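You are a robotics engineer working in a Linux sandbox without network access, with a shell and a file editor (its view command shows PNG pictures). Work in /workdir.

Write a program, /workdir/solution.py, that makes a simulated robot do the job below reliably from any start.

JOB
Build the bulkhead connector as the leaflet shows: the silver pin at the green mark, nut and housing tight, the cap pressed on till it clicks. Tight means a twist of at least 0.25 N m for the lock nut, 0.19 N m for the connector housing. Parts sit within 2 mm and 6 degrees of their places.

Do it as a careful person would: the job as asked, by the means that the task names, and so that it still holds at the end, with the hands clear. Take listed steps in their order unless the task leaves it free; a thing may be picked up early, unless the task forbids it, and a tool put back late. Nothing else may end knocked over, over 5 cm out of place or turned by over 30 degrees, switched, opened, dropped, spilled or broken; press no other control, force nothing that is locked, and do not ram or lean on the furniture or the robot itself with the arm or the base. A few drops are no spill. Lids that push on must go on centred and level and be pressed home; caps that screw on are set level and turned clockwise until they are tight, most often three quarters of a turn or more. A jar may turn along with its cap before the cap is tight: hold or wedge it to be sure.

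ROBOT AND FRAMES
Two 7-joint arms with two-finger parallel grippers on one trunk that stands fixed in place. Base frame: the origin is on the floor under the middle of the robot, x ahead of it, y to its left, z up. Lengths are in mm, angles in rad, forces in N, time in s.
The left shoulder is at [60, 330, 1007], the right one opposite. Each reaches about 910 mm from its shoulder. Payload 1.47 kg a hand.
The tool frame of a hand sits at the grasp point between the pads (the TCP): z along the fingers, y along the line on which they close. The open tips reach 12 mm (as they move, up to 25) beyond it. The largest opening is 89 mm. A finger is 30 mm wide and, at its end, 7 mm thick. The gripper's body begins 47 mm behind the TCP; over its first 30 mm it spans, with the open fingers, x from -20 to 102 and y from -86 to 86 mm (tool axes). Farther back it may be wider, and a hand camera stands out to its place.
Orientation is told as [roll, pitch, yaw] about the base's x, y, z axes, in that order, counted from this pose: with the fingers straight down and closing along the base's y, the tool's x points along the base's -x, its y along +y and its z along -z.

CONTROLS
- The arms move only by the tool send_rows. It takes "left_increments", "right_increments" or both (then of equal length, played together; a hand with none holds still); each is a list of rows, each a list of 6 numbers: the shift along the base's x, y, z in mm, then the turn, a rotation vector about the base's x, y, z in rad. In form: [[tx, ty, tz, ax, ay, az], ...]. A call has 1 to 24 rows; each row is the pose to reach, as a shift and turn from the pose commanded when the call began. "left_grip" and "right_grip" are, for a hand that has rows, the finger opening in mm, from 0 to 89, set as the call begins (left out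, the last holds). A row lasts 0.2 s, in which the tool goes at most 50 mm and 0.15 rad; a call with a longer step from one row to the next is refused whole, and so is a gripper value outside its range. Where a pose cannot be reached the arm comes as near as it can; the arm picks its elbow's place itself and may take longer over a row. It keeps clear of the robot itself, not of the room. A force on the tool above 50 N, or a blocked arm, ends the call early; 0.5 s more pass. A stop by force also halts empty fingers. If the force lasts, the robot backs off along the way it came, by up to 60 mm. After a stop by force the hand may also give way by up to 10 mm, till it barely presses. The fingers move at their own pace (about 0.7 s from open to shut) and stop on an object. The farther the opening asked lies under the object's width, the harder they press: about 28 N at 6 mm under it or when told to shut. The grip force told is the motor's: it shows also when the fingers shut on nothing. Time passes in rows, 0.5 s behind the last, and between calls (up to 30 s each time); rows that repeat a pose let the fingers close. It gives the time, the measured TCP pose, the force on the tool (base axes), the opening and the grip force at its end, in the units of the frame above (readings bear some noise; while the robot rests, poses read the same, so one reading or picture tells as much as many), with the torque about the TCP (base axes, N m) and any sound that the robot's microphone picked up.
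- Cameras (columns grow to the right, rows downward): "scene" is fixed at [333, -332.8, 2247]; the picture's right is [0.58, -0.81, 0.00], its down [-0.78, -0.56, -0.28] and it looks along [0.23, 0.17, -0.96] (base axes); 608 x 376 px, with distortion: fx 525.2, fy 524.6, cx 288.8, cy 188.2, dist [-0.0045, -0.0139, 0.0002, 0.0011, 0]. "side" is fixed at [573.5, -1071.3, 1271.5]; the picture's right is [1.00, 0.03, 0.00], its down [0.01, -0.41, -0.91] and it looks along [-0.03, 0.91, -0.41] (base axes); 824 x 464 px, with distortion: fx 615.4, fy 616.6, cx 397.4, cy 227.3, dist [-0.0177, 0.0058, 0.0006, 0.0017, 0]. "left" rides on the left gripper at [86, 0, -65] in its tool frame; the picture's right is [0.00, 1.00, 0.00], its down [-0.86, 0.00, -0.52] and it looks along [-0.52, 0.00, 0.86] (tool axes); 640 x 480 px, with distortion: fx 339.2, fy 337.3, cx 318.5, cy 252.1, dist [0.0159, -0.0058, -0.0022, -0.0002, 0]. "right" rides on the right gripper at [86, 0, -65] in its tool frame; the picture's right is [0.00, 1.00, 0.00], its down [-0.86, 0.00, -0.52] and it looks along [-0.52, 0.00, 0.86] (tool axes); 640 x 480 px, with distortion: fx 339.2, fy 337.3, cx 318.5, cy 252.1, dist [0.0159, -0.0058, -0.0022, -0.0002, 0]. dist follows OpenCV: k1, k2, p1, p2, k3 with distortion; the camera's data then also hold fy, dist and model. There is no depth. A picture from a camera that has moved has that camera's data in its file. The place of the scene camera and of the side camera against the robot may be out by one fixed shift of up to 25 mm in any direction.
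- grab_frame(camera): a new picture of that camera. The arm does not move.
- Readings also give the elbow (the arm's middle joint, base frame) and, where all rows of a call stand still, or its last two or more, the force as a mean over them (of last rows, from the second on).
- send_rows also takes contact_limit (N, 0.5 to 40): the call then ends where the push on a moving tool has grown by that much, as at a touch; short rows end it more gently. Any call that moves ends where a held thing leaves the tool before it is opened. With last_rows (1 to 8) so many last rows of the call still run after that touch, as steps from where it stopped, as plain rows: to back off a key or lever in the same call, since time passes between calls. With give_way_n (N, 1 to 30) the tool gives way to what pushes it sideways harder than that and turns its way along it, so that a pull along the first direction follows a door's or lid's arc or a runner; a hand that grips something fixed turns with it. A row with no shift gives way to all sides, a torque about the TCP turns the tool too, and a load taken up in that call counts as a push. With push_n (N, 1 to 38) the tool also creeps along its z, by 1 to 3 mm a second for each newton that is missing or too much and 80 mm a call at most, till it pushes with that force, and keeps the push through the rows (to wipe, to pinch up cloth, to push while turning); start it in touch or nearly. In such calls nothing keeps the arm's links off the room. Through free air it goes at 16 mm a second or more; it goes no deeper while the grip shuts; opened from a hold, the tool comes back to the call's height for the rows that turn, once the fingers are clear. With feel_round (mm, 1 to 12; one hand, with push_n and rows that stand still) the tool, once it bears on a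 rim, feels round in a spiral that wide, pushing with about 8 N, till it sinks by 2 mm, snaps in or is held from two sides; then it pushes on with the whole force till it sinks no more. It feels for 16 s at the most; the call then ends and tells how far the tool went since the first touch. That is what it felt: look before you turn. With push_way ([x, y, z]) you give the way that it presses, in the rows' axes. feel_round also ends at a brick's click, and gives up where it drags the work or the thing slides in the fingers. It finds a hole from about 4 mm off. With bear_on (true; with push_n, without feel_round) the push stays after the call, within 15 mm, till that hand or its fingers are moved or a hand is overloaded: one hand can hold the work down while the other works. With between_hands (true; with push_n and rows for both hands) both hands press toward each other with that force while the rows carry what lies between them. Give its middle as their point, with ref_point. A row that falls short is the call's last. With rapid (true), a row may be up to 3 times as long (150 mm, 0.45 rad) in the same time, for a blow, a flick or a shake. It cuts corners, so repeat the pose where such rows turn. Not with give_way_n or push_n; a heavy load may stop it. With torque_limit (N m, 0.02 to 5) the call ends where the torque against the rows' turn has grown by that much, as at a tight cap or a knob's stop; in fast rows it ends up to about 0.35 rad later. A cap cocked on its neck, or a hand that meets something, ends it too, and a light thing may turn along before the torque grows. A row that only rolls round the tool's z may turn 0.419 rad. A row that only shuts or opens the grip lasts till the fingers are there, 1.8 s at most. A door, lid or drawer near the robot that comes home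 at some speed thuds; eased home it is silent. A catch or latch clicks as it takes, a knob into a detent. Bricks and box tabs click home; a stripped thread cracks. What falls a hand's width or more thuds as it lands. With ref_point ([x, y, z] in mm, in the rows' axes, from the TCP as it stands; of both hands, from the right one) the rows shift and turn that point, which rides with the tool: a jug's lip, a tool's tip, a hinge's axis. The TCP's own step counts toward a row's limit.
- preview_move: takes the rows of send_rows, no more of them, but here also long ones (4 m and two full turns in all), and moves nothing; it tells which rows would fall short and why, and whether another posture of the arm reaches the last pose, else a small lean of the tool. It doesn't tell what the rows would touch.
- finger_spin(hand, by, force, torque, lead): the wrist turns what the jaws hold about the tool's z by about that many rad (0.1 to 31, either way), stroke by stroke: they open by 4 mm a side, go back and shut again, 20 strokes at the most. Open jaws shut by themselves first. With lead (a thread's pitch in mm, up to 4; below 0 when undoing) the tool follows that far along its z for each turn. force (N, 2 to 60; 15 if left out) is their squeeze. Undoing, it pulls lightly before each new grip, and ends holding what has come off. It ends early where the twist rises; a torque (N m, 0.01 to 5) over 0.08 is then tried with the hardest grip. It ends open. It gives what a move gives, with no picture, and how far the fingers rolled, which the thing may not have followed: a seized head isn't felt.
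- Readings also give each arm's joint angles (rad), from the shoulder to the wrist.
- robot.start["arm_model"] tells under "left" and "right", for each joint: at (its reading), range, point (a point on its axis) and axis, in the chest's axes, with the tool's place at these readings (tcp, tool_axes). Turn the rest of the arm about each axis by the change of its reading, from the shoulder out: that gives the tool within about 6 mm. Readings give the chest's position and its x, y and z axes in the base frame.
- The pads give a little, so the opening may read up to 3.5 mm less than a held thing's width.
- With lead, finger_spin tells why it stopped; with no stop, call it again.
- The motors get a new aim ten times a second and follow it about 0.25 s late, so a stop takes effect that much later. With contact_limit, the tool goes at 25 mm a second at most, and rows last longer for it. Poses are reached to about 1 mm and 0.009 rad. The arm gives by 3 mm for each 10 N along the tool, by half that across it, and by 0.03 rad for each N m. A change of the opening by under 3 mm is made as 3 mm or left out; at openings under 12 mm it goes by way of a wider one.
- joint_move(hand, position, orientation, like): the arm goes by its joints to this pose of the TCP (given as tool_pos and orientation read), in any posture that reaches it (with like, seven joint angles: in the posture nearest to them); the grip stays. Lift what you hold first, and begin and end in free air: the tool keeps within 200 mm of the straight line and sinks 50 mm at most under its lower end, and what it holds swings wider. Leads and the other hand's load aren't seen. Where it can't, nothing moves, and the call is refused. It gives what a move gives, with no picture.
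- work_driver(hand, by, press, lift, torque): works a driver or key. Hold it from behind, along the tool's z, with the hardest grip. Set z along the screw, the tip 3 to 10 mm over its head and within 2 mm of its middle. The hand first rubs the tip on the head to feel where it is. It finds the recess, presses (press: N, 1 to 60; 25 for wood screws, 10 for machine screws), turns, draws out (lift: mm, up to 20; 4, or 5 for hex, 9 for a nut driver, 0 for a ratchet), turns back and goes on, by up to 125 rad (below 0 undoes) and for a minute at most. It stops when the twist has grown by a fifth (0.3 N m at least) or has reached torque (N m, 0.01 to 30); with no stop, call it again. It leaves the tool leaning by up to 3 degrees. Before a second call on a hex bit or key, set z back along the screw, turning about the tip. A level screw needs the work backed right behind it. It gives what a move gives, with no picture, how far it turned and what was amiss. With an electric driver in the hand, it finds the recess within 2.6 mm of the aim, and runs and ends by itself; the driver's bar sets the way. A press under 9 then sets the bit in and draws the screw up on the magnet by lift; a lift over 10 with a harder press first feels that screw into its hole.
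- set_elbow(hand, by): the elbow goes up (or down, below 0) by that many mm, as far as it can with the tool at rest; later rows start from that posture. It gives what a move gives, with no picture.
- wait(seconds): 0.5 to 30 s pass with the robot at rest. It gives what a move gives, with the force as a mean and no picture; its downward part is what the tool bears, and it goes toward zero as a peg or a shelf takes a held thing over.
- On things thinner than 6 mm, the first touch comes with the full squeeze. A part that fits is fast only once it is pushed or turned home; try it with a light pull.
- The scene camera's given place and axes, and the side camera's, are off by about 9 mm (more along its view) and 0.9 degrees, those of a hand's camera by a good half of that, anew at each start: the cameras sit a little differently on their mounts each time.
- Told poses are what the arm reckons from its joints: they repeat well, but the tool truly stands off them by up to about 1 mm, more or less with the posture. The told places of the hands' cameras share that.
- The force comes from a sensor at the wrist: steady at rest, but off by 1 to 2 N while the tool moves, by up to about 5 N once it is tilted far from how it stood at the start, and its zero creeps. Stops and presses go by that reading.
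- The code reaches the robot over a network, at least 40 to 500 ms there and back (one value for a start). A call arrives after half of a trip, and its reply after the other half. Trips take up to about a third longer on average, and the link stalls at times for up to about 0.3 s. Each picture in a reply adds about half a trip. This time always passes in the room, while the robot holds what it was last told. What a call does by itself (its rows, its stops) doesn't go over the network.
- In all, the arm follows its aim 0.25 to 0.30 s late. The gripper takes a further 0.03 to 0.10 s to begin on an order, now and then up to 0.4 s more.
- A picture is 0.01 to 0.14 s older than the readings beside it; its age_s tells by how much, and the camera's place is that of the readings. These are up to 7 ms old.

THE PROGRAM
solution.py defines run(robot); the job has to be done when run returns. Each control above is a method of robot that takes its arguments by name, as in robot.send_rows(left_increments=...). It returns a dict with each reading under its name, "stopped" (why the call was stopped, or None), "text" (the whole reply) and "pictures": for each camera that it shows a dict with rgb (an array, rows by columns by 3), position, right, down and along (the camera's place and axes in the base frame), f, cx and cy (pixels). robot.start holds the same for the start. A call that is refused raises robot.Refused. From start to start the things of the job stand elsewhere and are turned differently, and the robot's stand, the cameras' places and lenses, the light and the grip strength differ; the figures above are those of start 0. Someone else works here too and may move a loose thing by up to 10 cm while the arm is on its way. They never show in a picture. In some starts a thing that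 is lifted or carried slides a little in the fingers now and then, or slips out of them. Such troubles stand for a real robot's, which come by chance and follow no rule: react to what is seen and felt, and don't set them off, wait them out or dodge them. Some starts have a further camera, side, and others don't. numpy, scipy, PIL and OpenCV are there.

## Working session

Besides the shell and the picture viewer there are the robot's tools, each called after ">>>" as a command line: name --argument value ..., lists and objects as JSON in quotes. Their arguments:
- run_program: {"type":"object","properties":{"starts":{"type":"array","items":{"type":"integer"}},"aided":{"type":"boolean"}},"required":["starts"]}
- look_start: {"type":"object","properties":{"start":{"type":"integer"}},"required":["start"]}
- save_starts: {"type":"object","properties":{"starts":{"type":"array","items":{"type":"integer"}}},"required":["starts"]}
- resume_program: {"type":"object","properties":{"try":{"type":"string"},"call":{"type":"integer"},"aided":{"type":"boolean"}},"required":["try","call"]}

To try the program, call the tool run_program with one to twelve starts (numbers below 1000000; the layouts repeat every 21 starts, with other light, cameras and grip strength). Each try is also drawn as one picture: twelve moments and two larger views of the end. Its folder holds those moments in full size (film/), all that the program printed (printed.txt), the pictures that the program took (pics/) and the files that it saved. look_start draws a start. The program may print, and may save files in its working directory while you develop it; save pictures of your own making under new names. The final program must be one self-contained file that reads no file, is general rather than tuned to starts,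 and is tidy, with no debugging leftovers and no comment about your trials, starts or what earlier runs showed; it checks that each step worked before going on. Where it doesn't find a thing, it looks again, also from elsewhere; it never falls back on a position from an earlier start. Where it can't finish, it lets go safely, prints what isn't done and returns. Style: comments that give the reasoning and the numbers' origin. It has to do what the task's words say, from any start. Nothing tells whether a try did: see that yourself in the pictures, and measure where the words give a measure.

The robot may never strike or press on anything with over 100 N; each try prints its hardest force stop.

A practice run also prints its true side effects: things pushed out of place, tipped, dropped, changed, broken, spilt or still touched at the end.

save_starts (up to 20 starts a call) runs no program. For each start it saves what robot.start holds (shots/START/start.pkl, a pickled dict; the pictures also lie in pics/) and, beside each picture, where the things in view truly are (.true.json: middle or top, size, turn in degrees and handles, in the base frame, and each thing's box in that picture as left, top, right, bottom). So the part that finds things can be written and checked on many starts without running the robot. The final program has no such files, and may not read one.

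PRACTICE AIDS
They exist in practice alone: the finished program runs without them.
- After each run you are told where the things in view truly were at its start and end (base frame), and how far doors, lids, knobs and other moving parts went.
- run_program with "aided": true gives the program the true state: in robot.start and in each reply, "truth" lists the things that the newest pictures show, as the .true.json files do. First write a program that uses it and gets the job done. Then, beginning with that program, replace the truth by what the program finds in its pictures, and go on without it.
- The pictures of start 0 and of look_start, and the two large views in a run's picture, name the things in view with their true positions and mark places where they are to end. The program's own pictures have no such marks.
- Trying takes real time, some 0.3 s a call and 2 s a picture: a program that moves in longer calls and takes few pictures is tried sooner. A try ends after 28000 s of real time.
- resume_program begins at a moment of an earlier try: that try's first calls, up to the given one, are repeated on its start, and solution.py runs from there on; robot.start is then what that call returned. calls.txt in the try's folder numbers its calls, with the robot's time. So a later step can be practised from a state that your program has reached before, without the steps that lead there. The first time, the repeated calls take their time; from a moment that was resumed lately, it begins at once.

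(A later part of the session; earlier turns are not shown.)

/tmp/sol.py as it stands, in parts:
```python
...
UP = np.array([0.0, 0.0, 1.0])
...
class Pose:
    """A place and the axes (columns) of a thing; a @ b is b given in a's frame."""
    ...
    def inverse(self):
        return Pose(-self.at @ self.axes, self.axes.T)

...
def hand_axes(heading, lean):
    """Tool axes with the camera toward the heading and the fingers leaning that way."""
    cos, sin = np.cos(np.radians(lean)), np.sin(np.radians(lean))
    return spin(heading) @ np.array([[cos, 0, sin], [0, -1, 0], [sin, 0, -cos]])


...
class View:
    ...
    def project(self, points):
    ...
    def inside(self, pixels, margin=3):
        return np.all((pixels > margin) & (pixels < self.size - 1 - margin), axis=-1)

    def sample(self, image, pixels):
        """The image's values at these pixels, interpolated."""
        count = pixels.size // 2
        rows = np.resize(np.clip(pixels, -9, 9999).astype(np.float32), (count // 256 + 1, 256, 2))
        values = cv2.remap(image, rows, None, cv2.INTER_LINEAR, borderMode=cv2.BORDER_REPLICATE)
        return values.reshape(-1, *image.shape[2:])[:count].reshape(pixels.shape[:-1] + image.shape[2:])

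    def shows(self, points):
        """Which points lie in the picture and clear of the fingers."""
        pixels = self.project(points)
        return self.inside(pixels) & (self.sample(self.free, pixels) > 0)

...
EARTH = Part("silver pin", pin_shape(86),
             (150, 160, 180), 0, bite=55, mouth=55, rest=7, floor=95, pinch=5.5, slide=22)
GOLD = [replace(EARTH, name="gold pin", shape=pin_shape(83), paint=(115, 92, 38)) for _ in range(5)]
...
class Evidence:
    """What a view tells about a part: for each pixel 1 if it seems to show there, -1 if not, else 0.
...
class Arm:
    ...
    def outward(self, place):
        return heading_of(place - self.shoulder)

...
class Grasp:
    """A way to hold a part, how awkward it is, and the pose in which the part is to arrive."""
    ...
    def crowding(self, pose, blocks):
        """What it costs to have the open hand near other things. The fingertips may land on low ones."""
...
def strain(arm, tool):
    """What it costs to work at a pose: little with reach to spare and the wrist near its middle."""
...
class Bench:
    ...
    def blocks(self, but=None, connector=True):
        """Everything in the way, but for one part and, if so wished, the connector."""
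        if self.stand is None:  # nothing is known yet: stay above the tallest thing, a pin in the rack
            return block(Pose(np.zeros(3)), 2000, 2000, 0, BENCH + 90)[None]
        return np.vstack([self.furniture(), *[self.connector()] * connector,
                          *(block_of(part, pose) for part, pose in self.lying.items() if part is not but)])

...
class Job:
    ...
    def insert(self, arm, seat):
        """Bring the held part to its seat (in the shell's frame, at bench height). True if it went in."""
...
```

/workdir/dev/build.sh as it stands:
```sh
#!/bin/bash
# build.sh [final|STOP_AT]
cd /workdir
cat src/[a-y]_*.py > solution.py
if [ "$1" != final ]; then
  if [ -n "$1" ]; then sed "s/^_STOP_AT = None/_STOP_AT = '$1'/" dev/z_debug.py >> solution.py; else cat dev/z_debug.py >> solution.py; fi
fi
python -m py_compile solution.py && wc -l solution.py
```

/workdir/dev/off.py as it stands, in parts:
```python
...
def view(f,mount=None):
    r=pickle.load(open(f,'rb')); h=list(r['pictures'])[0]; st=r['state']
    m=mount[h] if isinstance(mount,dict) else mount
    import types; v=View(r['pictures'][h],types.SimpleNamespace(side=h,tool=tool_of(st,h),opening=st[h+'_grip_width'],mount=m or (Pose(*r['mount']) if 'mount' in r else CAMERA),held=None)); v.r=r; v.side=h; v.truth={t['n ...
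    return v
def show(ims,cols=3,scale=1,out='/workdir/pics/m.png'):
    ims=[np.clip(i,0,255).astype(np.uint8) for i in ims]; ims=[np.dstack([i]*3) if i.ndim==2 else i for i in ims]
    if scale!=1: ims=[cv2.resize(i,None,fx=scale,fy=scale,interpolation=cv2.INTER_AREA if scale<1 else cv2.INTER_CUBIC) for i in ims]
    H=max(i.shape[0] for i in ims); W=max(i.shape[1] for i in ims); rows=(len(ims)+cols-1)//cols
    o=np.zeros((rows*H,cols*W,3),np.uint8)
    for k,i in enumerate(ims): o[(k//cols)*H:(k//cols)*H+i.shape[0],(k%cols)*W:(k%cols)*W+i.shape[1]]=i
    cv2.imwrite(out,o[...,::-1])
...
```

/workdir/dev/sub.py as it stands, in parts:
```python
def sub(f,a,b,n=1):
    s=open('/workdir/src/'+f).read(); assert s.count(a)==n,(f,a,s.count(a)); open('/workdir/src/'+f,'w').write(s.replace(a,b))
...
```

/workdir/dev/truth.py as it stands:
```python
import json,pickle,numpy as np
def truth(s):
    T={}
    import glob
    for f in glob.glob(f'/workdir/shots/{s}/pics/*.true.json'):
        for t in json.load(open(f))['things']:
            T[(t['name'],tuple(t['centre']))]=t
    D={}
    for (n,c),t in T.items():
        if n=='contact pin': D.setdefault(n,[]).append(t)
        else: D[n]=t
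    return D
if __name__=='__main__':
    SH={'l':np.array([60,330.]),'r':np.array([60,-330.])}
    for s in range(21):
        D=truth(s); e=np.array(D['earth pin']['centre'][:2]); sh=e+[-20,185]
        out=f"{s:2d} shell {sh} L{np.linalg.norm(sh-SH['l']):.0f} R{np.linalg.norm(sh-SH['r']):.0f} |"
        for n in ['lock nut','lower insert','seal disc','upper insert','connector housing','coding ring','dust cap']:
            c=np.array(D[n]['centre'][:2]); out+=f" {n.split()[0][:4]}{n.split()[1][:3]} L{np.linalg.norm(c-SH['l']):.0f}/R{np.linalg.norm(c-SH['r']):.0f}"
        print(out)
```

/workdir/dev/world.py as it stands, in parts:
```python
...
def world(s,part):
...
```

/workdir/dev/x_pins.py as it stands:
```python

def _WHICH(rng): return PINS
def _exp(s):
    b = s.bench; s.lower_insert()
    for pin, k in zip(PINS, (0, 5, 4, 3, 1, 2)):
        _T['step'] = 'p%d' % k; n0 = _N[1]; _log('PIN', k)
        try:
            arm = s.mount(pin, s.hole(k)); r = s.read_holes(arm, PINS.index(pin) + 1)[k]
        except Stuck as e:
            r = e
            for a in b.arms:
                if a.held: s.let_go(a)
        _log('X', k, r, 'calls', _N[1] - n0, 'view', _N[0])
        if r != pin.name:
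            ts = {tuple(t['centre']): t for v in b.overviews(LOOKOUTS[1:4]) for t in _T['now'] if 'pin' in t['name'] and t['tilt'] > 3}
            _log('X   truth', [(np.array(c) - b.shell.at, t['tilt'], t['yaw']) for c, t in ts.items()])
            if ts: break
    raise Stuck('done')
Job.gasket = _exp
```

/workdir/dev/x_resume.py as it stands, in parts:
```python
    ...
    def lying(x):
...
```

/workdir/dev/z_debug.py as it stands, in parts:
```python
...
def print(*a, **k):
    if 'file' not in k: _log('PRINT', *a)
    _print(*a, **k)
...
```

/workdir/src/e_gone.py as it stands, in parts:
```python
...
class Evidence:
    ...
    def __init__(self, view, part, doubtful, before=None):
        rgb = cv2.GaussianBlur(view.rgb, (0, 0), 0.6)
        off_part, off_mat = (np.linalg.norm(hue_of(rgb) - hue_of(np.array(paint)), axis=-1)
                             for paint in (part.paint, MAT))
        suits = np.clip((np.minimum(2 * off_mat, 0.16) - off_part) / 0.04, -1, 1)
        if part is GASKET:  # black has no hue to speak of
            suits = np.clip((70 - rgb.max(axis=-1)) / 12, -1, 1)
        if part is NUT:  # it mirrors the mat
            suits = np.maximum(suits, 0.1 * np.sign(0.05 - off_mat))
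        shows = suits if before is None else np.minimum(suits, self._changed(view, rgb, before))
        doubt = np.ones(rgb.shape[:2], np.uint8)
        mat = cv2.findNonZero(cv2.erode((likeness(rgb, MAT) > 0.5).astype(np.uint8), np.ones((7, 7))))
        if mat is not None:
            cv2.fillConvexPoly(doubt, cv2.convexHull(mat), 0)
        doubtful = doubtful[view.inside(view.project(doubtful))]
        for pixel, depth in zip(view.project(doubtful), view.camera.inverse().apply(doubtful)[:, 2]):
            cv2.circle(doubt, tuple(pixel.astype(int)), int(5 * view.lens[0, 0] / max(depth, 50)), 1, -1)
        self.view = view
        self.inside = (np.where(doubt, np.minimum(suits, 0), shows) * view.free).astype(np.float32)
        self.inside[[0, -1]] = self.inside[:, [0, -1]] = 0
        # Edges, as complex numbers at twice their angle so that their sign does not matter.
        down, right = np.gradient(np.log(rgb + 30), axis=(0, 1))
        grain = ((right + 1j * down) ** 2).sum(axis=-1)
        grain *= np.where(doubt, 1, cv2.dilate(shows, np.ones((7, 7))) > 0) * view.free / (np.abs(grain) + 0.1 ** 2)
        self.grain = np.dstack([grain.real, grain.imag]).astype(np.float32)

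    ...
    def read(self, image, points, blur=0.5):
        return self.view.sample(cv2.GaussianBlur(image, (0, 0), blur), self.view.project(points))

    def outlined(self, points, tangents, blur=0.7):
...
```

View /workdir/pics/m.png

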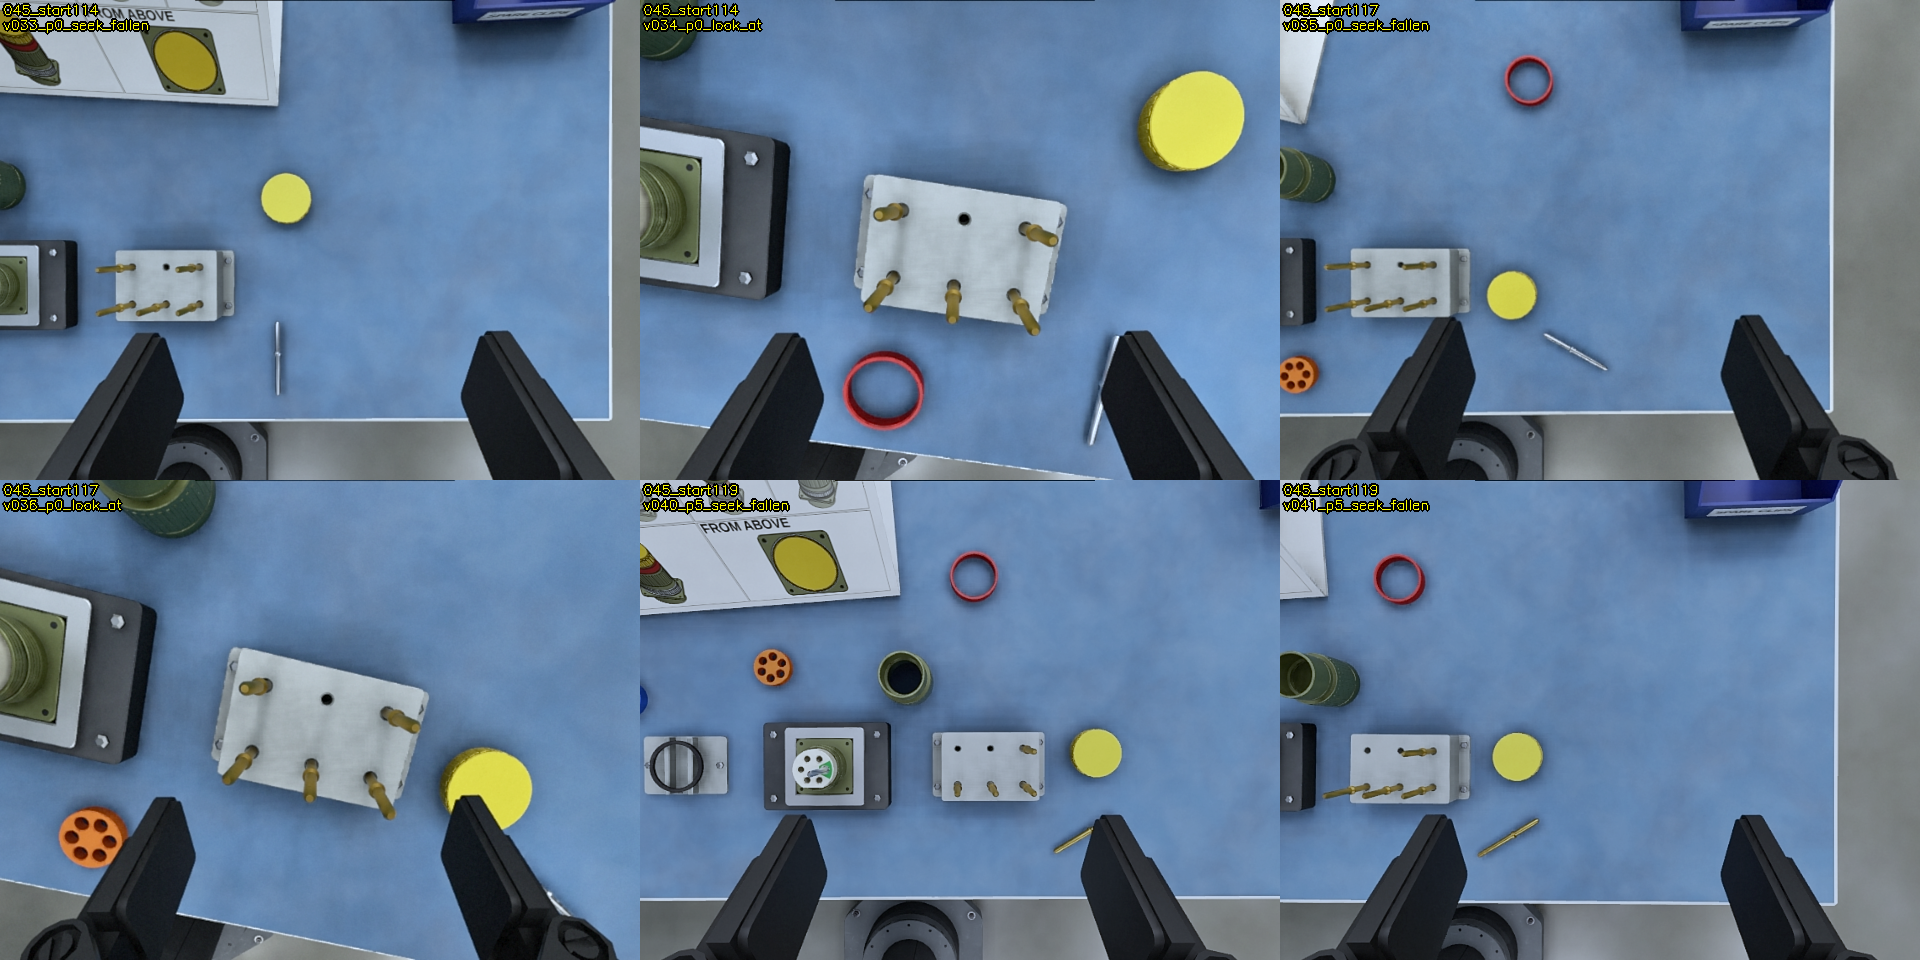

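```bash
cd /workdir; cat dev/ex17.py | head -60; cat > dev/ex22.py <<'EOF'
import sys; sys.path.insert(0,'/workdir/dev')
from off import *
ims=[]
for run,n,part in (('045_start114',30,EARTH),('045_start117',32,EARTH),('045_start119',38,GOLD[0])):
    fs=sorted(glob.glob(f'/workdir/runs/{run}/v*.pkl'))
    vs=[view(f) for f in fs[n-1:n+3]]; mt={v.side:v.arm.mount for v in vs}
    bs=[view(f,mt) for f in fs[:4]]
    t=[t for v in vs for t in v.r['truth'] if 'pin' in t['name'] and t['tilt']>30][0]
    print(t)
    for v,b in zip(vs,bs):
        e=Evidence(v,part,np.zeros((1,3)),b); c=np.array(t['centre'],float); px=v.project(c); print(v.file,px,v.shows(c[None]))
        if v.inside(px):
            x,y=px.astype(int); pad=lambda im:cv2.copyMakeBorder(im,60,60,60,60,0)[y:y+120,x:x+120]
            ims+= [pad(v.rgb*(0.6+.4*v.free[...,None]).astype(np.float32)),pad(127+127*e.inside)]
show(ims,4,3)
EOF
python dev/ex22.py
```

```text
import sys; sys.path.insert(0,'/workdir/dev')
from off import *
from multiprocessing import Pool
P={p.name:p for p in LOOSE+PINS}
def case(r,k):
    d=pickle.load(open(f'{r}/drop{k}.pkl','rb')); g=lambda n:[view(f) for f in sorted(glob.glob(f'{r}/v*_d{k}{n}_*.pkl'))]
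    ref,now,close=g('ref'),g('now'),g('close'); part=P[d['part']]
    b=Bench.__new__(Bench); B=close[0].r['bench']; b.fixture,b.shell,b.rack=(Pose(*B[n]) for n in('fixture','shell','rack')); b.stand=Pose(*d['stand']); b.built=45
    b.lying={replace(P[n]):Pose(a,x) for n,a,x in d['lying']}
    old=min([t for v in ref for t in v.r['truth'] if t['name']==d['truth']['name'] and all(np.linalg.norm(p.middle(q)-t['centre'])>6 for p,q in b.lying.items())] ,key=lambda t:t['tilt'])
    return d,part,b,ref,now,close,Pose(np.array(old['centre'])-part.height/2*UP)
def draw(v,im,part,pose,c,half):
    c=v.project(c[None])[0]; sc=128/half; M=np.array([[sc,0,sc*(half-c[0])],[0,sc,sc*(half-c[1])]])
    o=np.clip(cv2.warpAffine(im,M,(256,256)),0,255).astype(np.uint8)
    if o.ndim==2: o=np.dstack([o]*3)
    if pose:
      for z,col in ((0,(255,0,255)),(part.height,(0,255,0))):
        rr=[t[1] for t in part.shape.tubes if t[2]<=z<=t[3]+1][-1]
        for q in v.project(pose.apply(circle(rr,z)[:,:3])): cv2.circle(o,tuple(np.round(M[:,:2]@q+M[:,2]).astype(int)),1,col,-1)
    return o
def job(a):
    d,part,b,ref,now,close,old=case(*a); t=d['truth']; c=np.array(t['centre']); t0=time.time()
    ev=[Evidence(v,part,old.apply(part.skin),u) for v,u in zip(now,ref)]
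    s1,p1=find_fallen(ev,part); t1=time.time()
    doubt=filling(b.blocks())
    ev2=ev+[Evidence(v,part,doubt) for v in close]
    s2,p2=find_fallen(ev2,part,part.middle(p1)); p2=right_way_up(ev2,part,p2)
    f=lambda s,p:'%.2f %s tilt %3.0f h %4.0f'%(s,(part.middle(p)-c).round(1),p.tilt,heading_of(p.axes[:,2]))
    txt=f"{a[0][9:]} {a[1]} {part.name[:6]} tilt {t['tilt']} | {f(s1,p1)} | {f(s2,p2)} | {t1-t0:.1f} {time.time()-t1:.1f}s"
    e=max(ev,key=lambda e:-np.linalg.norm(e.view.project(c[None])[0]-[320,240]))
    return txt,[label(draw(e.view,127*(e.inside+1),part,p1,c,50),f'{a[0][14:]} {a[1]}'),draw(close[0],127*(ev2[len(ev)].inside+1),part,None,c,100),draw(close[0],close[0].rgb,part,p2,c,100)]
def cases():
    out=[]
    for r in sorted(glob.glob('runs/029*')):
        for k in range(9):
            t=pickle.load(open(f'{r}/drop{k}.pkl','rb'))['truth']
            if t['tilt']>=4 or t['centre'][2]>=790: out.append((r,k))
    return out
if __name__=='__main__':
    res=Pool(2).map(job,cases())
    for t,_ in res: print(t)
    show([i for _,ims in res for i in ims],9,.62)
{'name': 'earth pin', 'centre': [578.0, -351.0, 744.0], 'size': [9.0, 9.0, 86.0], 'yaw': 89.0, 'tilt': 88, 'foot_top_z': [737.0, 752.0]}
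/workdir/runs/045_start114/v030_p0_seek_fallen.pkl [912.25 350.75] [False]
/workdir/runs/045_start114/v031_p0_seek_fallen.pkl [711.2  361.63] [False]
/workdir/runs/045_start114/v032_p0_seek_fallen.pkl [496.34 355.42] [False]
/workdir/runs/045_start114/v033_p0_seek_fallen.pkl [277.92 358.64] [ True]
{'name': 'earth pin', 'centre': [580.0, -376.0, 744.0], 'size': [9.0, 9.0, 86.0], 'yaw': -31.0, 'tilt': 88, 'foot_top_z': [737.0, 751.0]}
/workdir/runs/045_start117/v032_p0_seek_fallen.pkl [953.38 343.9 ] [False]
/workdir/runs/045_start117/v033_p0_seek_fallen.pkl [734.77 348.69] [False]
/workdir/runs/045_start117/v034_p0_seek_fallen.pkl [506.2 349.7] [False]
/workdir/runs/045_start117/v035_p0_seek_fallen.pkl [295.5  351.45] [ True]
{'name': 'contact pin', 'centre': [582.0, -297.0, 744.0], 'size': [9.0, 9.0, 83.0], 'yaw': 34.0, 'tilt': 88, 'foot_top_z': [737.0, 752.0]}
/workdir/runs/045_start119/v038_p5_seek_fallen.pkl [882.29 360.51] [False]
/workdir/runs/045_start119/v039_p5_seek_fallen.pkl [668.77 359.56] [False]
/workdir/runs/045_start119/v040_p5_seek_fallen.pkl [443.69 354.3 ] [ True]
/workdir/runs/045_start119/v041_p5_seek_fallen.pkl [227.54 358.07] [ True]
```

View /workdir/pics/m.png

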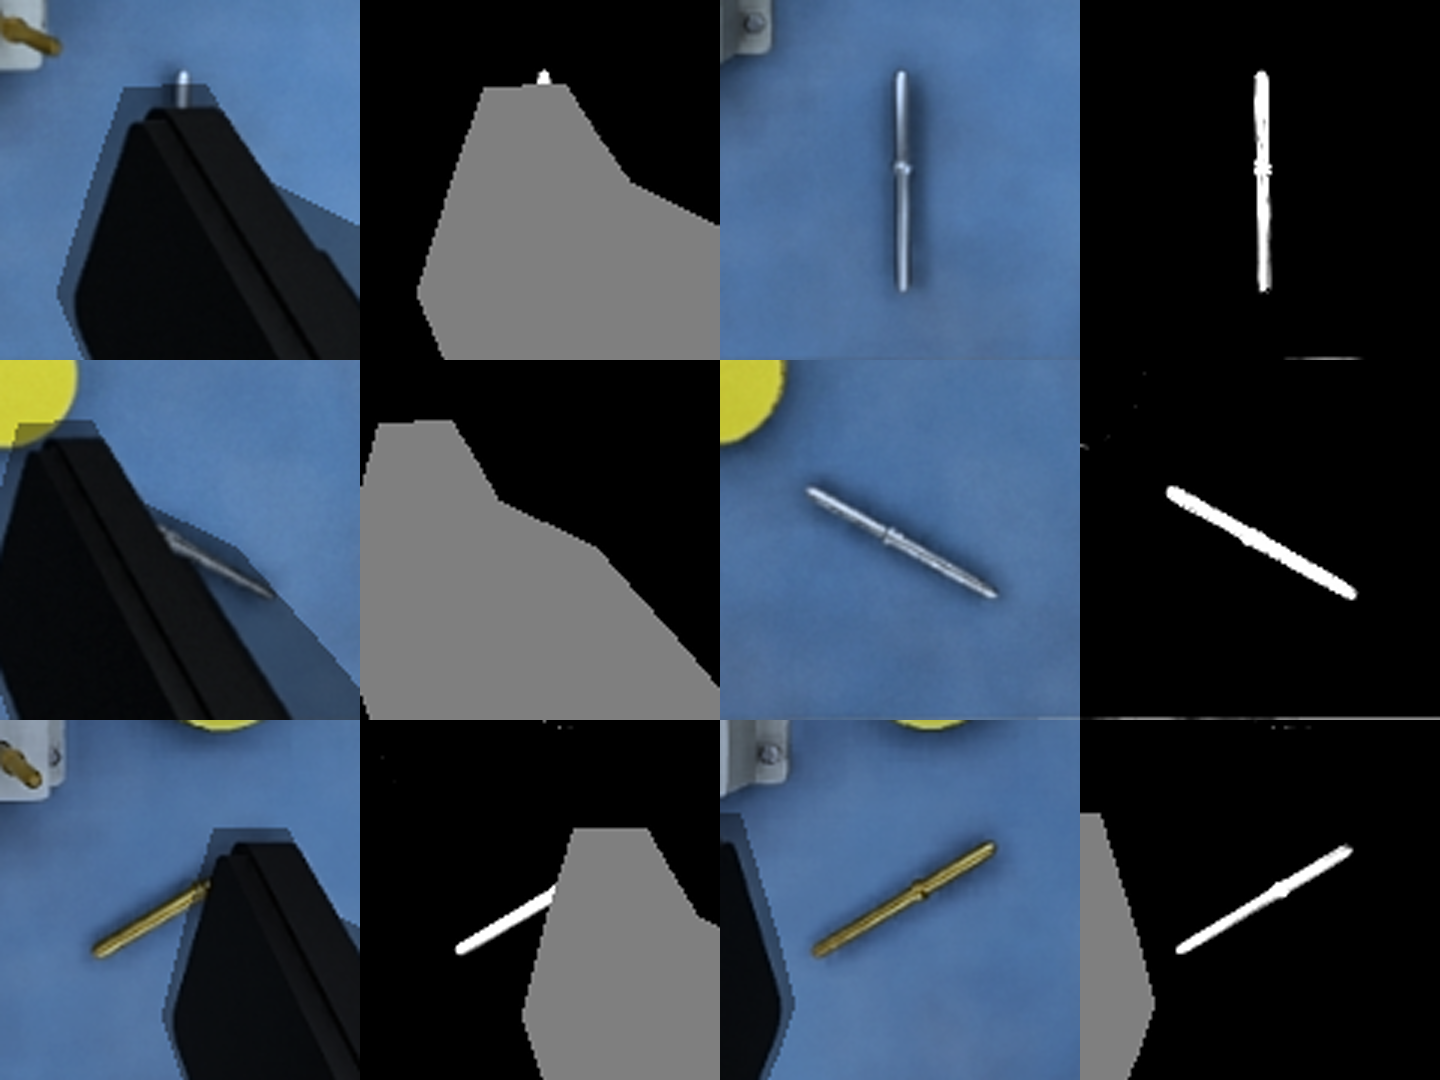

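```bash
cd /workdir; cat dev/sub.py; python - <<'EOF'
import sys; sys.path.insert(0,'dev')
from sub import *
sub('e_gone.py','''        self.inside[[0, -1]] = self.inside[:, [0, -1]] = 0
''','')
sub('e_gone.py','''        return self.view.sample(cv2.GaussianBlur(image, (0, 0), blur), self.view.project(points))
''','''        image = cv2.GaussianBlur(image, (0, 0), blur)
        image[[0, -1]] = image[:, [0, -1]] = 0  # what lies outside the picture tells nothing
        return self.view.sample(image, self.view.project(points))
''')
EOF
nproc; time python dev/ex17.py
```

```text
def sub(f,a,b,n=1):
    s=open('/workdir/src/'+f).read(); assert s.count(a)==n,(f,a,s.count(a)); open('/workdir/src/'+f,'w').write(s.replace(a,b))
def between(f,a,b,new):
    s=open('/workdir/src/'+f).read(); i=s.index(a); j=s.index(b,i) if b else len(s); open('/workdir/src/'+f,'w').write(s[:i]+new+s[j:])
2
start0 0 gold p tilt 88 | 0.98 [ 1.3 -1.1  1. ] tilt  87 h  -59 | 2.79 [ 0.2 -0.7  1.5] tilt  88 h  -59 | 1.3 1.4s
start0 1 lower  tilt 90 | 1.66 [3.8 2.1 4.9] tilt  13 h  -41 | 6.19 [ 0.2 -0.6  0.2] tilt  90 h -119 | 2.0 3.3s
start0 2 silver tilt 116 | 0.45 [1.7 0.7 2.2] tilt 103 h  112 | 1.27 [  3.4 -11.3   6. ] tilt  64 h  -71 | 1.0 1.5s
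start0 5 gasket tilt 25 | 4.16 [ 0.5 -0.8 -1.2] tilt  23 h  103 | 7.50 [ 0.1 -0.6 -0.9] tilt  24 h   97 | 2.4 3.7s
start0 6 gold p tilt 88 | 1.83 [-0.2 -0.3  1.4] tilt  91 h   -4 | 3.53 [ 0.2 -0.5  1.2] tilt  90 h   -4 | 1.0 1.4s
start1 5 gasket tilt 5 | 3.69 [-0.1 -0.7 -0. ] tilt 174 h   50 | 7.10 [-0.1 -0.8  0.1] tilt   7 h -134 | 2.3 3.7s
start1 8 gold p tilt 116 | 1.53 [ 0.6 -0.5 -0.2] tilt 116 h   -8 | 2.67 [ 0.8 -0.8  0. ] tilt 117 h   -9 | 1.0 1.4s
start12 1 lower  tilt 90 | 4.13 [2.  0.6 0.9] tilt  91 h   84 | 8.25 [ 1.4 -0.2  0.7] tilt  89 h   84 | 1.9 3.4s
start12 3 housin tilt 32 | 2.43 [-0.4  0.7 -1.6] tilt  35 h   -2 | 5.80 [-0.  -0.3  0.2] tilt  32 h   -0 | 2.2 3.6s
start12 6 gold p tilt 98 | 1.99 [ 0.6  0.3 -3.2] tilt  98 h  116 | 2.65 [-0.2 -0.4 -2.4] tilt 100 h  115 | 1.0 1.4s
start4 0 gold p tilt 56 | 1.32 [0.7 0.6 1.3] tilt  55 h   56 | 1.01 [0.6 1.  1.2] tilt  55 h   56 | 1.1 1.6s
start4 1 lower  tilt 90 | 4.12 [ 0.3 -0.6  0.5] tilt  87 h  -35 | 8.46 [ 0.4 -0.3 -0.1] tilt  91 h  146 | 1.9 3.1s
start4 2 silver tilt 0 | -0.80 [ -4.1  -2.9 -43.1] tilt  81 h   87 | -1.44 [ -3.5  -2.4 -43.1] tilt  65 h   88 | 1.2 1.5s
start4 5 gasket tilt 37 | 3.73 [ 0.6 -1.5 -1.6] tilt  37 h   93 | 6.38 [ 0.4 -1.8 -1. ] tilt  37 h   91 | 2.1 3.8s
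start4 8 gold p tilt 74 | 1.51 [ 0.1  4.6 -3.7] tilt  88 h   92 | 2.11 [-0.7  3.1 -4.7] tilt  83 h   91 | 1.1 1.4s
start8 1 lower  tilt 90 | 0.68 [ 7.8  0.8 21.4] tilt  31 h    6 | 3.62 [-0.6  0.6  0.3] tilt  89 h -157 | 2.0 3.3s
start8 2 silver tilt 88 | 1.64 [2.6 0.  1.3] tilt  88 h  -33 | 3.10 [ 2.7 -0.7  0.9] tilt  87 h  -33 | 1.3 1.4s
start8 6 gold p tilt 98 | 1.63 [1.  0.1 0.8] tilt  98 h   50 | 3.06 [0.6 0.5 0.2] tilt  98 h   49 | 1.2 1.4s
real	0m36.307s
user	1m8.412s
sys	0m2.937s
```

```bash
cd /workdir; dev/build.sh; cat dev/x_slip.py dev/x_pins.py >> solution.py; for s in 113 118; do echo == $s; grep -E "SEEK|find_fallen| take |set_down|PRINT|resight|holes|STEP|^X|PIN" runs/045_start$s/log.txt | tail -n +8 | grep -v " r take \| l take " | tail -26 | cut -c1-220; done
```

```text
1799 solution.py
== 113
  set_down [ 537.5 -300.   744.1] yaw 90.0 tilt 90.0
  find_fallen 0.25 4 [ 577.2 -299.7  748.2] tilt 88
  find_fallen 1.91 8 [ 579.1 -298.9  745.5] tilt 91
  SEEK silver pin trust True True fallen True [ 536.6 -298.9  744.8] yaw -76.7 tilt 89.0 axis h-0 err [-0.9  0.1  1.5] dyaw 0.0 truetilt 88 cpu 3
 take silver pin right h-0 lean 7 -> h-0 lean 6 gap 7 [ 536.6 -298.9  744.8] yaw -76.7 tilt 89.0 to [ 537.5 -300.   744.3] cost 0.0 spare 210 204
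  set_down [ 537.5 -300.   744.3] yaw -90.0 tilt 90.0
  find_fallen 0.36 4 [ 583.3 -300.3  745.3] tilt 87
  find_fallen 2.11 8 [ 579.7 -300.3  744.6] tilt 92
  SEEK silver pin trust True True fallen True [ 537.2 -300.1  743.1] yaw -90.4 tilt 88.1 axis h-0 err [-1.3 -0.3  0.6] dyaw 0.0 truetilt 88 cpu 4
 take silver pin right h-0 lean 8 -> h-0 lean 6 gap 7 [ 537.2 -300.1  743.1] yaw -90.4 tilt 88.1 to [ 537.5 -300.   744.3] cost 0.0 spare 214 204
  set_down [ 537.5 -300.   744.3] yaw -90.0 tilt 90.0
  find_fallen 0.41 4 [ 582.5 -300.7  746.7] tilt 90
  find_fallen 2.07 8 [ 580.1 -300.8  745.2] tilt 92
  SEEK silver pin trust True True fallen True [ 537.6 -301.5  743.5] yaw 90.9 tilt 87.8 axis h1 err [ 0.1 -0.8  1.2] dyaw 0.0 truetilt 88 cpu 4
 take silver pin right h1 lean 8 -> h-0 lean 6 gap 7 [ 537.6 -301.5  743.5] yaw 90.9 tilt 87.8 to [ 537.5 -300.   744.3] cost 0.0 spare 214 204
  set_down [ 537.5 -300.   744.3] yaw 90.0 tilt 90.0
  find_fallen 0.44 4 [ 579.7 -299.2  746.6] tilt 92
  find_fallen 2.19 8 [ 579.5 -298.8  744.4] tilt 88
  SEEK silver pin trust True True fallen True [ 537.1 -298.8  742.7] yaw 91.0 tilt 87.6 axis h-0 err [0.5 0.2 0.4] dyaw 0.0 truetilt 88 cpu 4
 take silver pin right h-0 lean 8 -> h-0 lean 6 gap 7 [ 537.1 -298.8  742.7] yaw 91.0 tilt 87.6 to [ 537.5 -300.   744. ] cost 0.0 spare 216 204
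  set_down [ 537.5 -300.   744. ] yaw 90.0 tilt 90.0
  find_fallen 0.25 4 [ 579.3 -300.2  749. ] tilt 85
  SEEK silver pin trust True False fallen False None   cpu 2
X 0 the silver pin is lost calls 273 view 88
X   truth [(array([ -85.7, -300.9,    4. ]), 88, -90.0)]
PRINT Stopped: done. Not done: gasket, lock nut, lower insert, pins, seal disc, upper insert, housing, coding ring, cap.
== 118
  set_down [600.  207.5 744.1] yaw 0.0 tilt 90.0
  find_fallen 1.14 4 [601.9 248.6 751.2] tilt 80
  find_fallen 3.91 8 [600.1 247.6 744.5] tilt 88
  SEEK silver pin trust True True fallen True [600.3 205.1 743.2] yaw 0.7 tilt 88.3 axis h90 err [0.1 0.6 0.5] dyaw 0.0 truetilt 88 cpu 4
 take silver pin left h-90 lean 4 -> h-0 lean 6 gap 7 [600.3 205.1 743.2] yaw 0.7 tilt 88.3 to [642.5 250.  744.1] cost 1.5 spare 183 230
  set_down [642.5 250.  744.1] yaw 90.0 tilt 90.0
  find_fallen 0.81 4 [600.5 246.8 745.5] tilt 88
  find_fallen 2.80 8 [600.  246.9 744.8] tilt 88
  SEEK silver pin trust True True fallen True [642.5 248.  743.3] yaw 92.1 tilt 87.9 axis h-178 err [ 0.  -0.1  0.8] dyaw 0.0 truetilt 88 cpu 4
 take silver pin left h2 lean 4 -> h-0 lean 6 gap 7 [642.5 248.  743.3] yaw 92.1 tilt 87.9 to [642.5 250.  744.2] cost 0.1 spare 220 230
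  set_down [642.5 250.  744.2] yaw 90.0 tilt 90.0
  find_fallen 0.67 4 [604.6 250.4 744.7] tilt 92
  find_fallen 2.67 8 [600.4 250.  744.6] tilt 89
  SEEK silver pin trust True True fallen True [642.9 249.  743.7] yaw -88.9 tilt 88.9 axis h179 err [ 0.4 -0.   0.6] dyaw 0.0 truetilt 88 cpu 4
 take silver pin left h-1 lean 5 -> h-0 lean 6 gap 7 [642.9 249.  743.7] yaw -88.9 tilt 88.9 to [642.5 250.  743.9] cost 0.0 spare 225 230
  set_down [642.5 250.  743.9] yaw -90.0 tilt 90.0
  find_fallen 0.57 4 [543.6 250.5 745.3] tilt 91
  find_fallen 2.19 7 [543.9 250.5 745.2] tilt 88
  SEEK silver pin trust True True fallen True [586.4 250.6 744.1] yaw -94.3 tilt 88.5 axis h-180 err [-0.1  0.5  1.2] dyaw 0.0 truetilt 88 cpu 4
 take silver pin left h0 lean 4 -> h-0 lean 6 gap 7 [586.4 250.6 744.1] yaw -94.3 tilt 88.5 to [622.5 275.  744.1] cost 0.0 spare 278 253
  set_down [622.5 275.  744.1] yaw -90.0 tilt 90.0
  find_fallen 0.18 4 [579.9 273.5 744.4] tilt 92
  SEEK silver pin trust True False fallen False None   cpu 2
X 0 the silver pin is lost calls 209 view 69
X   truth [(array([-84.1, 322.9,   4. ]), 88, -90.0)]
PRINT Stopped: done. Not done: gasket, lock nut, lower insert, pins, seal disc, upper insert, housing, coding ring, cap.
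```

```bash
cd /workdir; cat dev/world.py dev/ex20.py; grep -hE " take .*tilt (8|9)[0-9]" runs/04[345]*/log.txt | cut -c1-150 | awk '{print $4,$5,$6,$7,$8,$9,$10,$11}' | sort | uniq -c | sort -rn | head -40
```

```text
"""offline Job in a layout's state just before a part is due"""
import sys; sys.path.insert(0,'/workdir/dev')
from off import *
from truth import truth
NAMES={GASKET:'flange gasket',NUT:'lock nut',LOWER:'lower insert',SEAL:'seal disc',UPPER:'upper insert',HOUSING:'connector housing',RING:'coding ring',CAP:'dust cap'}
ORDER=[GASKET,NUT,LOWER,*PINS,SEAL,UPPER,HOUSING,RING,CAP]
BUILT={GASKET:45,NUT:45,LOWER:45,EARTH:55,SEAL:93,UPPER:93,HOUSING:93,RING:98,CAP:98,**{g:93 for g in GOLD}}
class Rob: start=pickle.load(open('/workdir/shots/0/start.pkl','rb'))
Rob.start.setdefault('text','')
@functools.lru_cache(None)
def T(s): return truth(s)
def world(s,part):
    D=T(s); job=Job(Rob); b=job.bench; e=np.array(D['earth pin']['centre'][:2])
    sh=np.r_[e+[-20,185],BENCH]; b.fixture=b.shell=Pose(sh); b.rack=Pose(sh+[0,-185,0]); b.stand=Pose(sh+[0,170,0]); b.built=BUILT[part]
    pins=[D['earth pin']]+sorted(D['contact pin'],key=lambda t:np.linalg.norm(sh-t['centre']))
    for p in ORDER[ORDER.index(part):]:
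        if p in PINS: b.lying[p]=Pose(np.r_[pins[PINS.index(p)]['centre'][:2],BENCH+4])
        else: t=D[NAMES[p]]; b.lying[p]=Pose(np.r_[t['centre'][:2],BENCH+p.start],spin(t['yaw'] if p.period else 0))
    seat=job.hole((0,5,4,3,1,2)[PINS.index(part)]) if part in PINS else job.core if part.period else Pose(np.zeros(3))
    return job,seat
def desc(g,src):
    t,u=src@g.hold,g.target@g.hold; ln=lambda t:np.degrees(np.arcsin(t.axes[2,0]))
    return '%s h%.0f lean %.0f -> h%.0f lean %.0f gap %.0f to %s spare %.0f %.0f'%(g.arm.side,t.yaw,ln(t),u.yaw,ln(u),g.gap,g.target.at.round(),g.arm.spare(t),g.arm.spare(u))
if __name__=='__main__':
    for s in range(21):
        for p in ORDER:
            job,seat=world(s,p); t0=time.time()
            g,home=job.plan(p,seat,[]); r='NONE' if not g else None if home and g.cost<6 else (home,'%.1f'%g.cost,desc(g,job.bench.lying[p]))
            if r: print(s,p.name,job.bench.lying[p].at,r,'%.1fs'%(time.time()-t0))
import sys; sys.path.insert(0,'/workdir/dev')
from world import *
from multiprocessing import Pool
def chain(job,p,seat):
    b=job.bench; steps=[]
    for k in range(6):
        g,home=job.plan(p,seat,[])
        if not g: return steps+['NONE']
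        if home: return steps+['home']
        steps.append('t%.0f'%g.target.tilt); t=g.target
        if t.tilt<40:
            b.fallen.discard(p)
            if t.tilt>1: t=Pose(np.r_[t.at[:2],BENCH],spin(t.yaw))
        b.lying[p]=t
    return steps+['LOOP']
def case(a):
    kind,k=a; rng=np.random.default_rng(k); s=int(rng.integers(21))
    p={'moved':LOOSE[1:],'pin':PINS,'side':(LOWER,LOWER,HOUSING)}[kind]; p=p[rng.integers(len(p))]
    job,seat=world(s,p); b=job.bench; old=b.lying[p]
    for _ in range(500):
        if kind=='moved':
            pose=Pose(old.at+rng.uniform(40,100)*level(rng.uniform(0,360)),spin(rng.uniform(-180,180)) if p.period else np.eye(3)); room=8
        else:
            spot=old.at+rng.uniform()*(b.shell.at-old.at)+rng.normal(size=3)*50
            pose=p.resting(spot,rot(np.radians(88 if p in PINS else 90)*level(rng.uniform(0,360)))@spin(rng.uniform(0,360))); room=0
        if clearance(pose.apply(p.skin),b.blocks(but=p))>room and pose.apply(p.cloud)[:,0].min()>515: break
    b.lying[p]=pose
    if kind!='moved': b.fallen.add(p)
    t0=time.time(); r=chain(job,p,seat)
    return kind,k,s,p.name,p.middle(pose).round(),round(heading_of(pose.axes[:,2])),round(clearance(pose.apply(p.skin),b.blocks(but=p))),r,round(time.time()-t0)
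if __name__=='__main__':
    import collections
    res=Pool(2).map(case,[('moved',k) for k in range(20)]+[('pin',k) for k in range(80)]+[('side',k) for k in range(60)],1)
    for r in res:
        if r[7][-1]!='home' or r[8]>15: print(*r)
    print(collections.Counter((r[0],tuple(r[7])) for r in res))
      4 right h-0 lean 8 -> h-0 lean 6
      2 right h60 lean 21 -> h60 lean 21
      2 right h56 lean 21 -> h56 lean 21
      2 right h53 lean 21 -> h53 lean 21
      2 right h52 lean 21 -> h52 lean 21
      1 right h89 lean 52 -> h83 lean -38
      1 right h67 lean 21 -> h67 lean 21
      1 right h66 lean 21 -> h66 lean 21
      1 right h66 lean 20 -> h-60 lean 19
      1 right h65 lean 8 -> h65 lean 8
      1 right h65 lean 32 -> h65 lean 32
      1 right h65 lean 21 -> h65 lean 21
      1 right h65 lean -17 -> h65 lean -17
      1 right h64 lean 20 -> h64 lean 20
      1 right h58 lean 8 -> h58 lean 8
      1 right h57 lean 21 -> h57 lean 21
      1 right h56 lean 8 -> h56 lean 8
      1 right h56 lean 14 -> h-90 lean 19
      1 right h53 lean 20 -> h53 lean 20
      1 right h52 lean 9 -> h52 lean 9
      1 right h52 lean 8 -> h52 lean 8
      1 right h52 lean 7 -> h52 lean 7
      1 right h52 lean 20 -> h52 lean 20
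      1 right h1 lean 8 -> h-0 lean 6
      1 right h-91 lean 36 -> h-93 lean -52
      1 right h-31 lean 9 -> h-0 lean 6
      1 right h-28 lean 21 -> h60 lean 19
      1 right h-0 lean 7 -> h-0 lean 6
      1 left h2 lean 4 -> h-0 lean 6
      1 left h0 lean 4 -> h-0 lean 6
      1 left h-90 lean 4 -> h-0 lean 6
      1 left h-1 lean 5 -> h-0 lean 6
```

```bash
cd /workdir; cat > dev/ex23.py <<'EOF'
import sys; sys.path.insert(0,'/workdir/dev')
from world import *
for s in (8,13,0):
    job,seat=world(s,EARTH); b=job.bench; part=EARTH; slot=b.lying[part].at; blocks=b.blocks(but=part); print(s,b.shell.at,slot)
    for name,at,bl in (('rack',slot,blocks),('conn',(b.shell@seat).at+[0,0,95-68],b.blocks(but=part,connector=False))):
      for arm in b.arms:
        print(name,arm.side,'outward %.0f'%arm.outward(at))
        for lean in (60,52,45,-38,-45,-52,-59):
            row=''
            for h in range(-165,166,15):
                tool=Pose(at+68*UP-hand_axes(h,lean)@[0,0,22],hand_axes(h,lean))
                g=Grasp(arm,part,None,Pose(at).inverse()@tool,4,0)
                st=strain(arm,tool); c=g.crowding(Pose(at),bl)
                row+='  . ' if st==np.inf else '  x ' if c==np.inf else '%3.0f '%(st+c)
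            if any(ch.isdigit() or ch=='x' for ch in row): print('%4d'%lean,row)
EOF
python dev/ex23.py
```

```text
8 [665.   0. 740.] [ 685. -185.  744.]
rack left outward -39
  52   .   .   .   .   .   7   .   .   .   .   .   .   x   .   .   .   .   .   .   .   .   .   . 
  45   .   .   .   .   .   9   x   .   .   .   x   4   x   .   .   .   .   .   .   .   .   .   . 
rack right outward 13
  52   .   .   .   .   .   .   x   .   .   .   .   .   .   .   .   .   .   .   x   .   .   .   . 
  45   .   .   .   .   .  21   x   x   .   .   .   .   .   .   .   .   .   5   x   .   .   .   . 
 -38   .   .   .   .   8   5   7   x   .   .   .   .   .   .   .   .   .   8   7   x   x   .   . 
 -45   .   .   .   .   x   6   x   .   .   .   .   .   .   .   .   .   .  20   x   x   x   .   . 
 -52   .   .   .   .   x   7   x   .   .   .   .   .   .   .   .   .   .   .   x   x   x   .   . 
 -59   .   .   .   .   x   6   x   .   .   .   .   .   .   .   .   .   .   .   x   x   x   .   . 
conn left outward -30
  52   .   .   .   .   1   .   .   .   .   .   .   .   .   .   1   .   .   .   .   .   .   .   . 
  45   .   .   .   .   1   1   .   .   .   .   .   .   .   1   1   .   .   .   .   .   .   .   . 
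 -38   .   3   2   .   .   .   .   .   .   .   .   .   .   .   .   .   2   3   .   .   .   .   . 
 -45   .   3   2   .   .   .   .   .   .   .   .   .   .   .   .   .   2   3   .   .   .   .   . 
 -52   .   3   2   .   .   .   .   .   .   .   .   .   .   .   .   .   2   3   .   .   .   .   . 
 -59   .   3   2   .   .   .   .   .   .   .   .   .   .   .   .   .   2   3   .   .   .   .   . 
conn right outward 28
  60   .   .   .   .   .   .   .  13   .   .   .   .   .   .   .   .   .   .   .   .   .   .   . 
  52   .   .   .   .   .   .   .   8   .   .   .   .   .   .   .   .   .   .   1   .   .   .   . 
  45   .   .   .   .   .   .   .   6   1   1   .   .   .   .   .   .   .   1   1   .   .   .   . 
 -38   .   .   .   .   .   3   2  19   .   .   .   .   .   .   .   .   .   .   .   5   2   .   . 
 -45   .   .   .   .   .   3   2   .   .   .   .   .   .   .   .   .   .   .   .   6   2   .   . 
 -52   .   .   .   .   .   3   3   .   .   .   .   .   .   .   .   .   .   .   .   8   2   .   . 
 -59   .   .   .   .   .   x   x   .   .   .   .   .   .   .   .   .   .   .   .  13   2   3   . 
13 [665. -50. 740.] [ 685. -235.  744.]
rack left outward -42
rack right outward 9
  60   .   .   .   .   .  14   .   .   .   .   .   .   .   .   .   .   .   .   x   .   .   .   . 
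  52   .   .   .   .   .   9   .   .   .   .   .   .   .   .   .   .   .   .   x   .   .   .   . 
  45   .   .   .   .   .   7   x   .   .   .   .   .   .   .   .   .   .   6   x   .   .   .   . 
 -38   .   .   .   .   8   5   7   x   .   .   .   .   .   .   .   .   .   4   7   x   .   .   . 
 -45   .   .   .   .   x   6   x   .   .   .   .   .   .   .   .   .   .   7   x   x   .   .   . 
 -52   .   .   .   .   x   6   x   .   .   .   .   .   .   .   .   .   .   8   x   x   .   .   . 
 -59   .   .   .   .   x   6   x   .   .   .   .   .   .   .   .   .   .  11   x   x   .   .   . 
conn left outward -33
  60   .   .   .   .   .   .   .   .   .   .   .   .   .   .   6   .   .   .   .   .   .   .   . 
  52   .   .   .   .   1   .   .   .   .   .   .   .   .   .   6   .   .   .   .   .   .   .   . 
  45   .   .   .   .   2   1   .   .   .   .   .   .   0   1   8   .   .   .   .   .   .   .   . 
 -38   .   3  11   .   .   .   .   .   .   .   .   .   .   .   .   .   4   .   .   .   .   .   . 
 -45   .   3   8   .   .   .   .   .   .   .   .   .   .   .   .   .   3   .   .   .   .   .   . 
 -52   .   3   7   .   .   .   .   .   .   .   .   .   .   .   .   .   3   .   .   .   .   .   . 
 -59   .   3   7   .   .   .   .   .   .   .   .   .   .   .   .   .   3   .   .   .   .   .   . 
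conn right outward 24
  52   .   .   .   .   .   .   .   1   .   .   .   .   .   .   .   .   .   .   1   .   .   .   . 
  45   .   .   .   .   .   .   .   1   1   .   .   .   .   .   .   .   .   1   1  15   .   .   . 
 -38   .   .   .   .   .   3   2   7   .   .   .   .   .   .   .   .   .   .  17   2   2   .   . 
 -45   .   .   .   .   .   3   2  15   .   .   .   .   .   .   .   .   .   .   .   2   2   .   . 
 -52   .   .   .   .   .   3   2   .   .   .   .   .   .   .   .   .   .   .   .   2   2   .   . 
 -59   .   .   .   .   .   x   x   .   .   .   .   .   .   .   .   .   .   .   .   2   2   .   . 
0 [665.   0. 740.] [ 685. -185.  744.]
rack left outward -39
  52   .   .   .   .   .   7   .   .   .   .   .   .   x   .   .   .   .   .   .   .   .   .   . 
  45   .   .   .   .   .   9   x   .   .   .   x   4   x   .   .   .   .   .   .   .   .   .   . 
rack right outward 13
  52   .   .   .   .   .   .   x   .   .   .   .   .   .   .   .   .   .   .   x   .   .   .   . 
  45   .   .   .   .   .  21   x   x   .   .   .   .   .   .   .   .   .   5   x   .   .   .   . 
 -38   .   .   .   .   8   5   7   x   .   .   .   .   .   .   .   .   .   8   7   x   x   .   . 
 -45   .   .   .   .   x   6   x   .   .   .   .   .   .   .   .   .   .  20   x   x   x   .   . 
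 -52   .   .   .   .   x   7   x   .   .   .   .   .   .   .   .   .   .   .   x   x   x   .   . 
 -59   .   .   .   .   x   6   x   .   .   .   .   .   .   .   .   .   .   .   x   x   x   .   . 
conn left outward -30
  52   .   .   .   .   1   .   .   .   .   .   .   .   .   .   1   .   .   .   .   .   .   .   . 
  45   .   .   .   .   1   1   .   .   .   .   .   .   .   1   1   .   .   .   .   .   .   .   . 
 -38   .   3   2   .   .   .   .   .   .   .   .   .   .   .   .   .   2   3   .   .   .   .   . 
 -45   .   3   2   .   .   .   .   .   .   .   .   .   .   .   .   .   2   3   .   .   .   .   . 
 -52   .   3   2   .   .   .   .   .   .   .   .   .   .   .   .   .   2   3   .   .   .   .   . 
 -59   .   3   2   .   .   .   .   .   .   .   .   .   .   .   .   .   2   3   .   .   .   .   . 
conn right outward 28
  60   .   .   .   .   .   .   .  13   .   .   .   .   .   .   .   .   .   .   .   .   .   .   . 
  52   .   .   .   .   .   .   .   8   .   .   .   .   .   .   .   .   .   .   1   .   .   .   . 
  45   .   .   .   .   .   .   .   6   1   1   .   .   .   .   .   .   .   1   1   .   .   .   . 
 -38   .   .   .   .   .   3   2  19   .   .   .   .   .   .   .   .   .   .   .   5   2   .   . 
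 -45   .   .   .   .   .   3   2   .   .   .   .   .   .   .   .   .   .   .   .   6   2   .   . 
 -52   .   .   .   .   .   3   3   .   .   .   .   .   .   .   .   .   .   .   .   8   2   .   . 
 -59   .   .   .   .   .   x   x   .   .   .   .   .   .   .   .   .   .   .   .  13   2   3   . 
```

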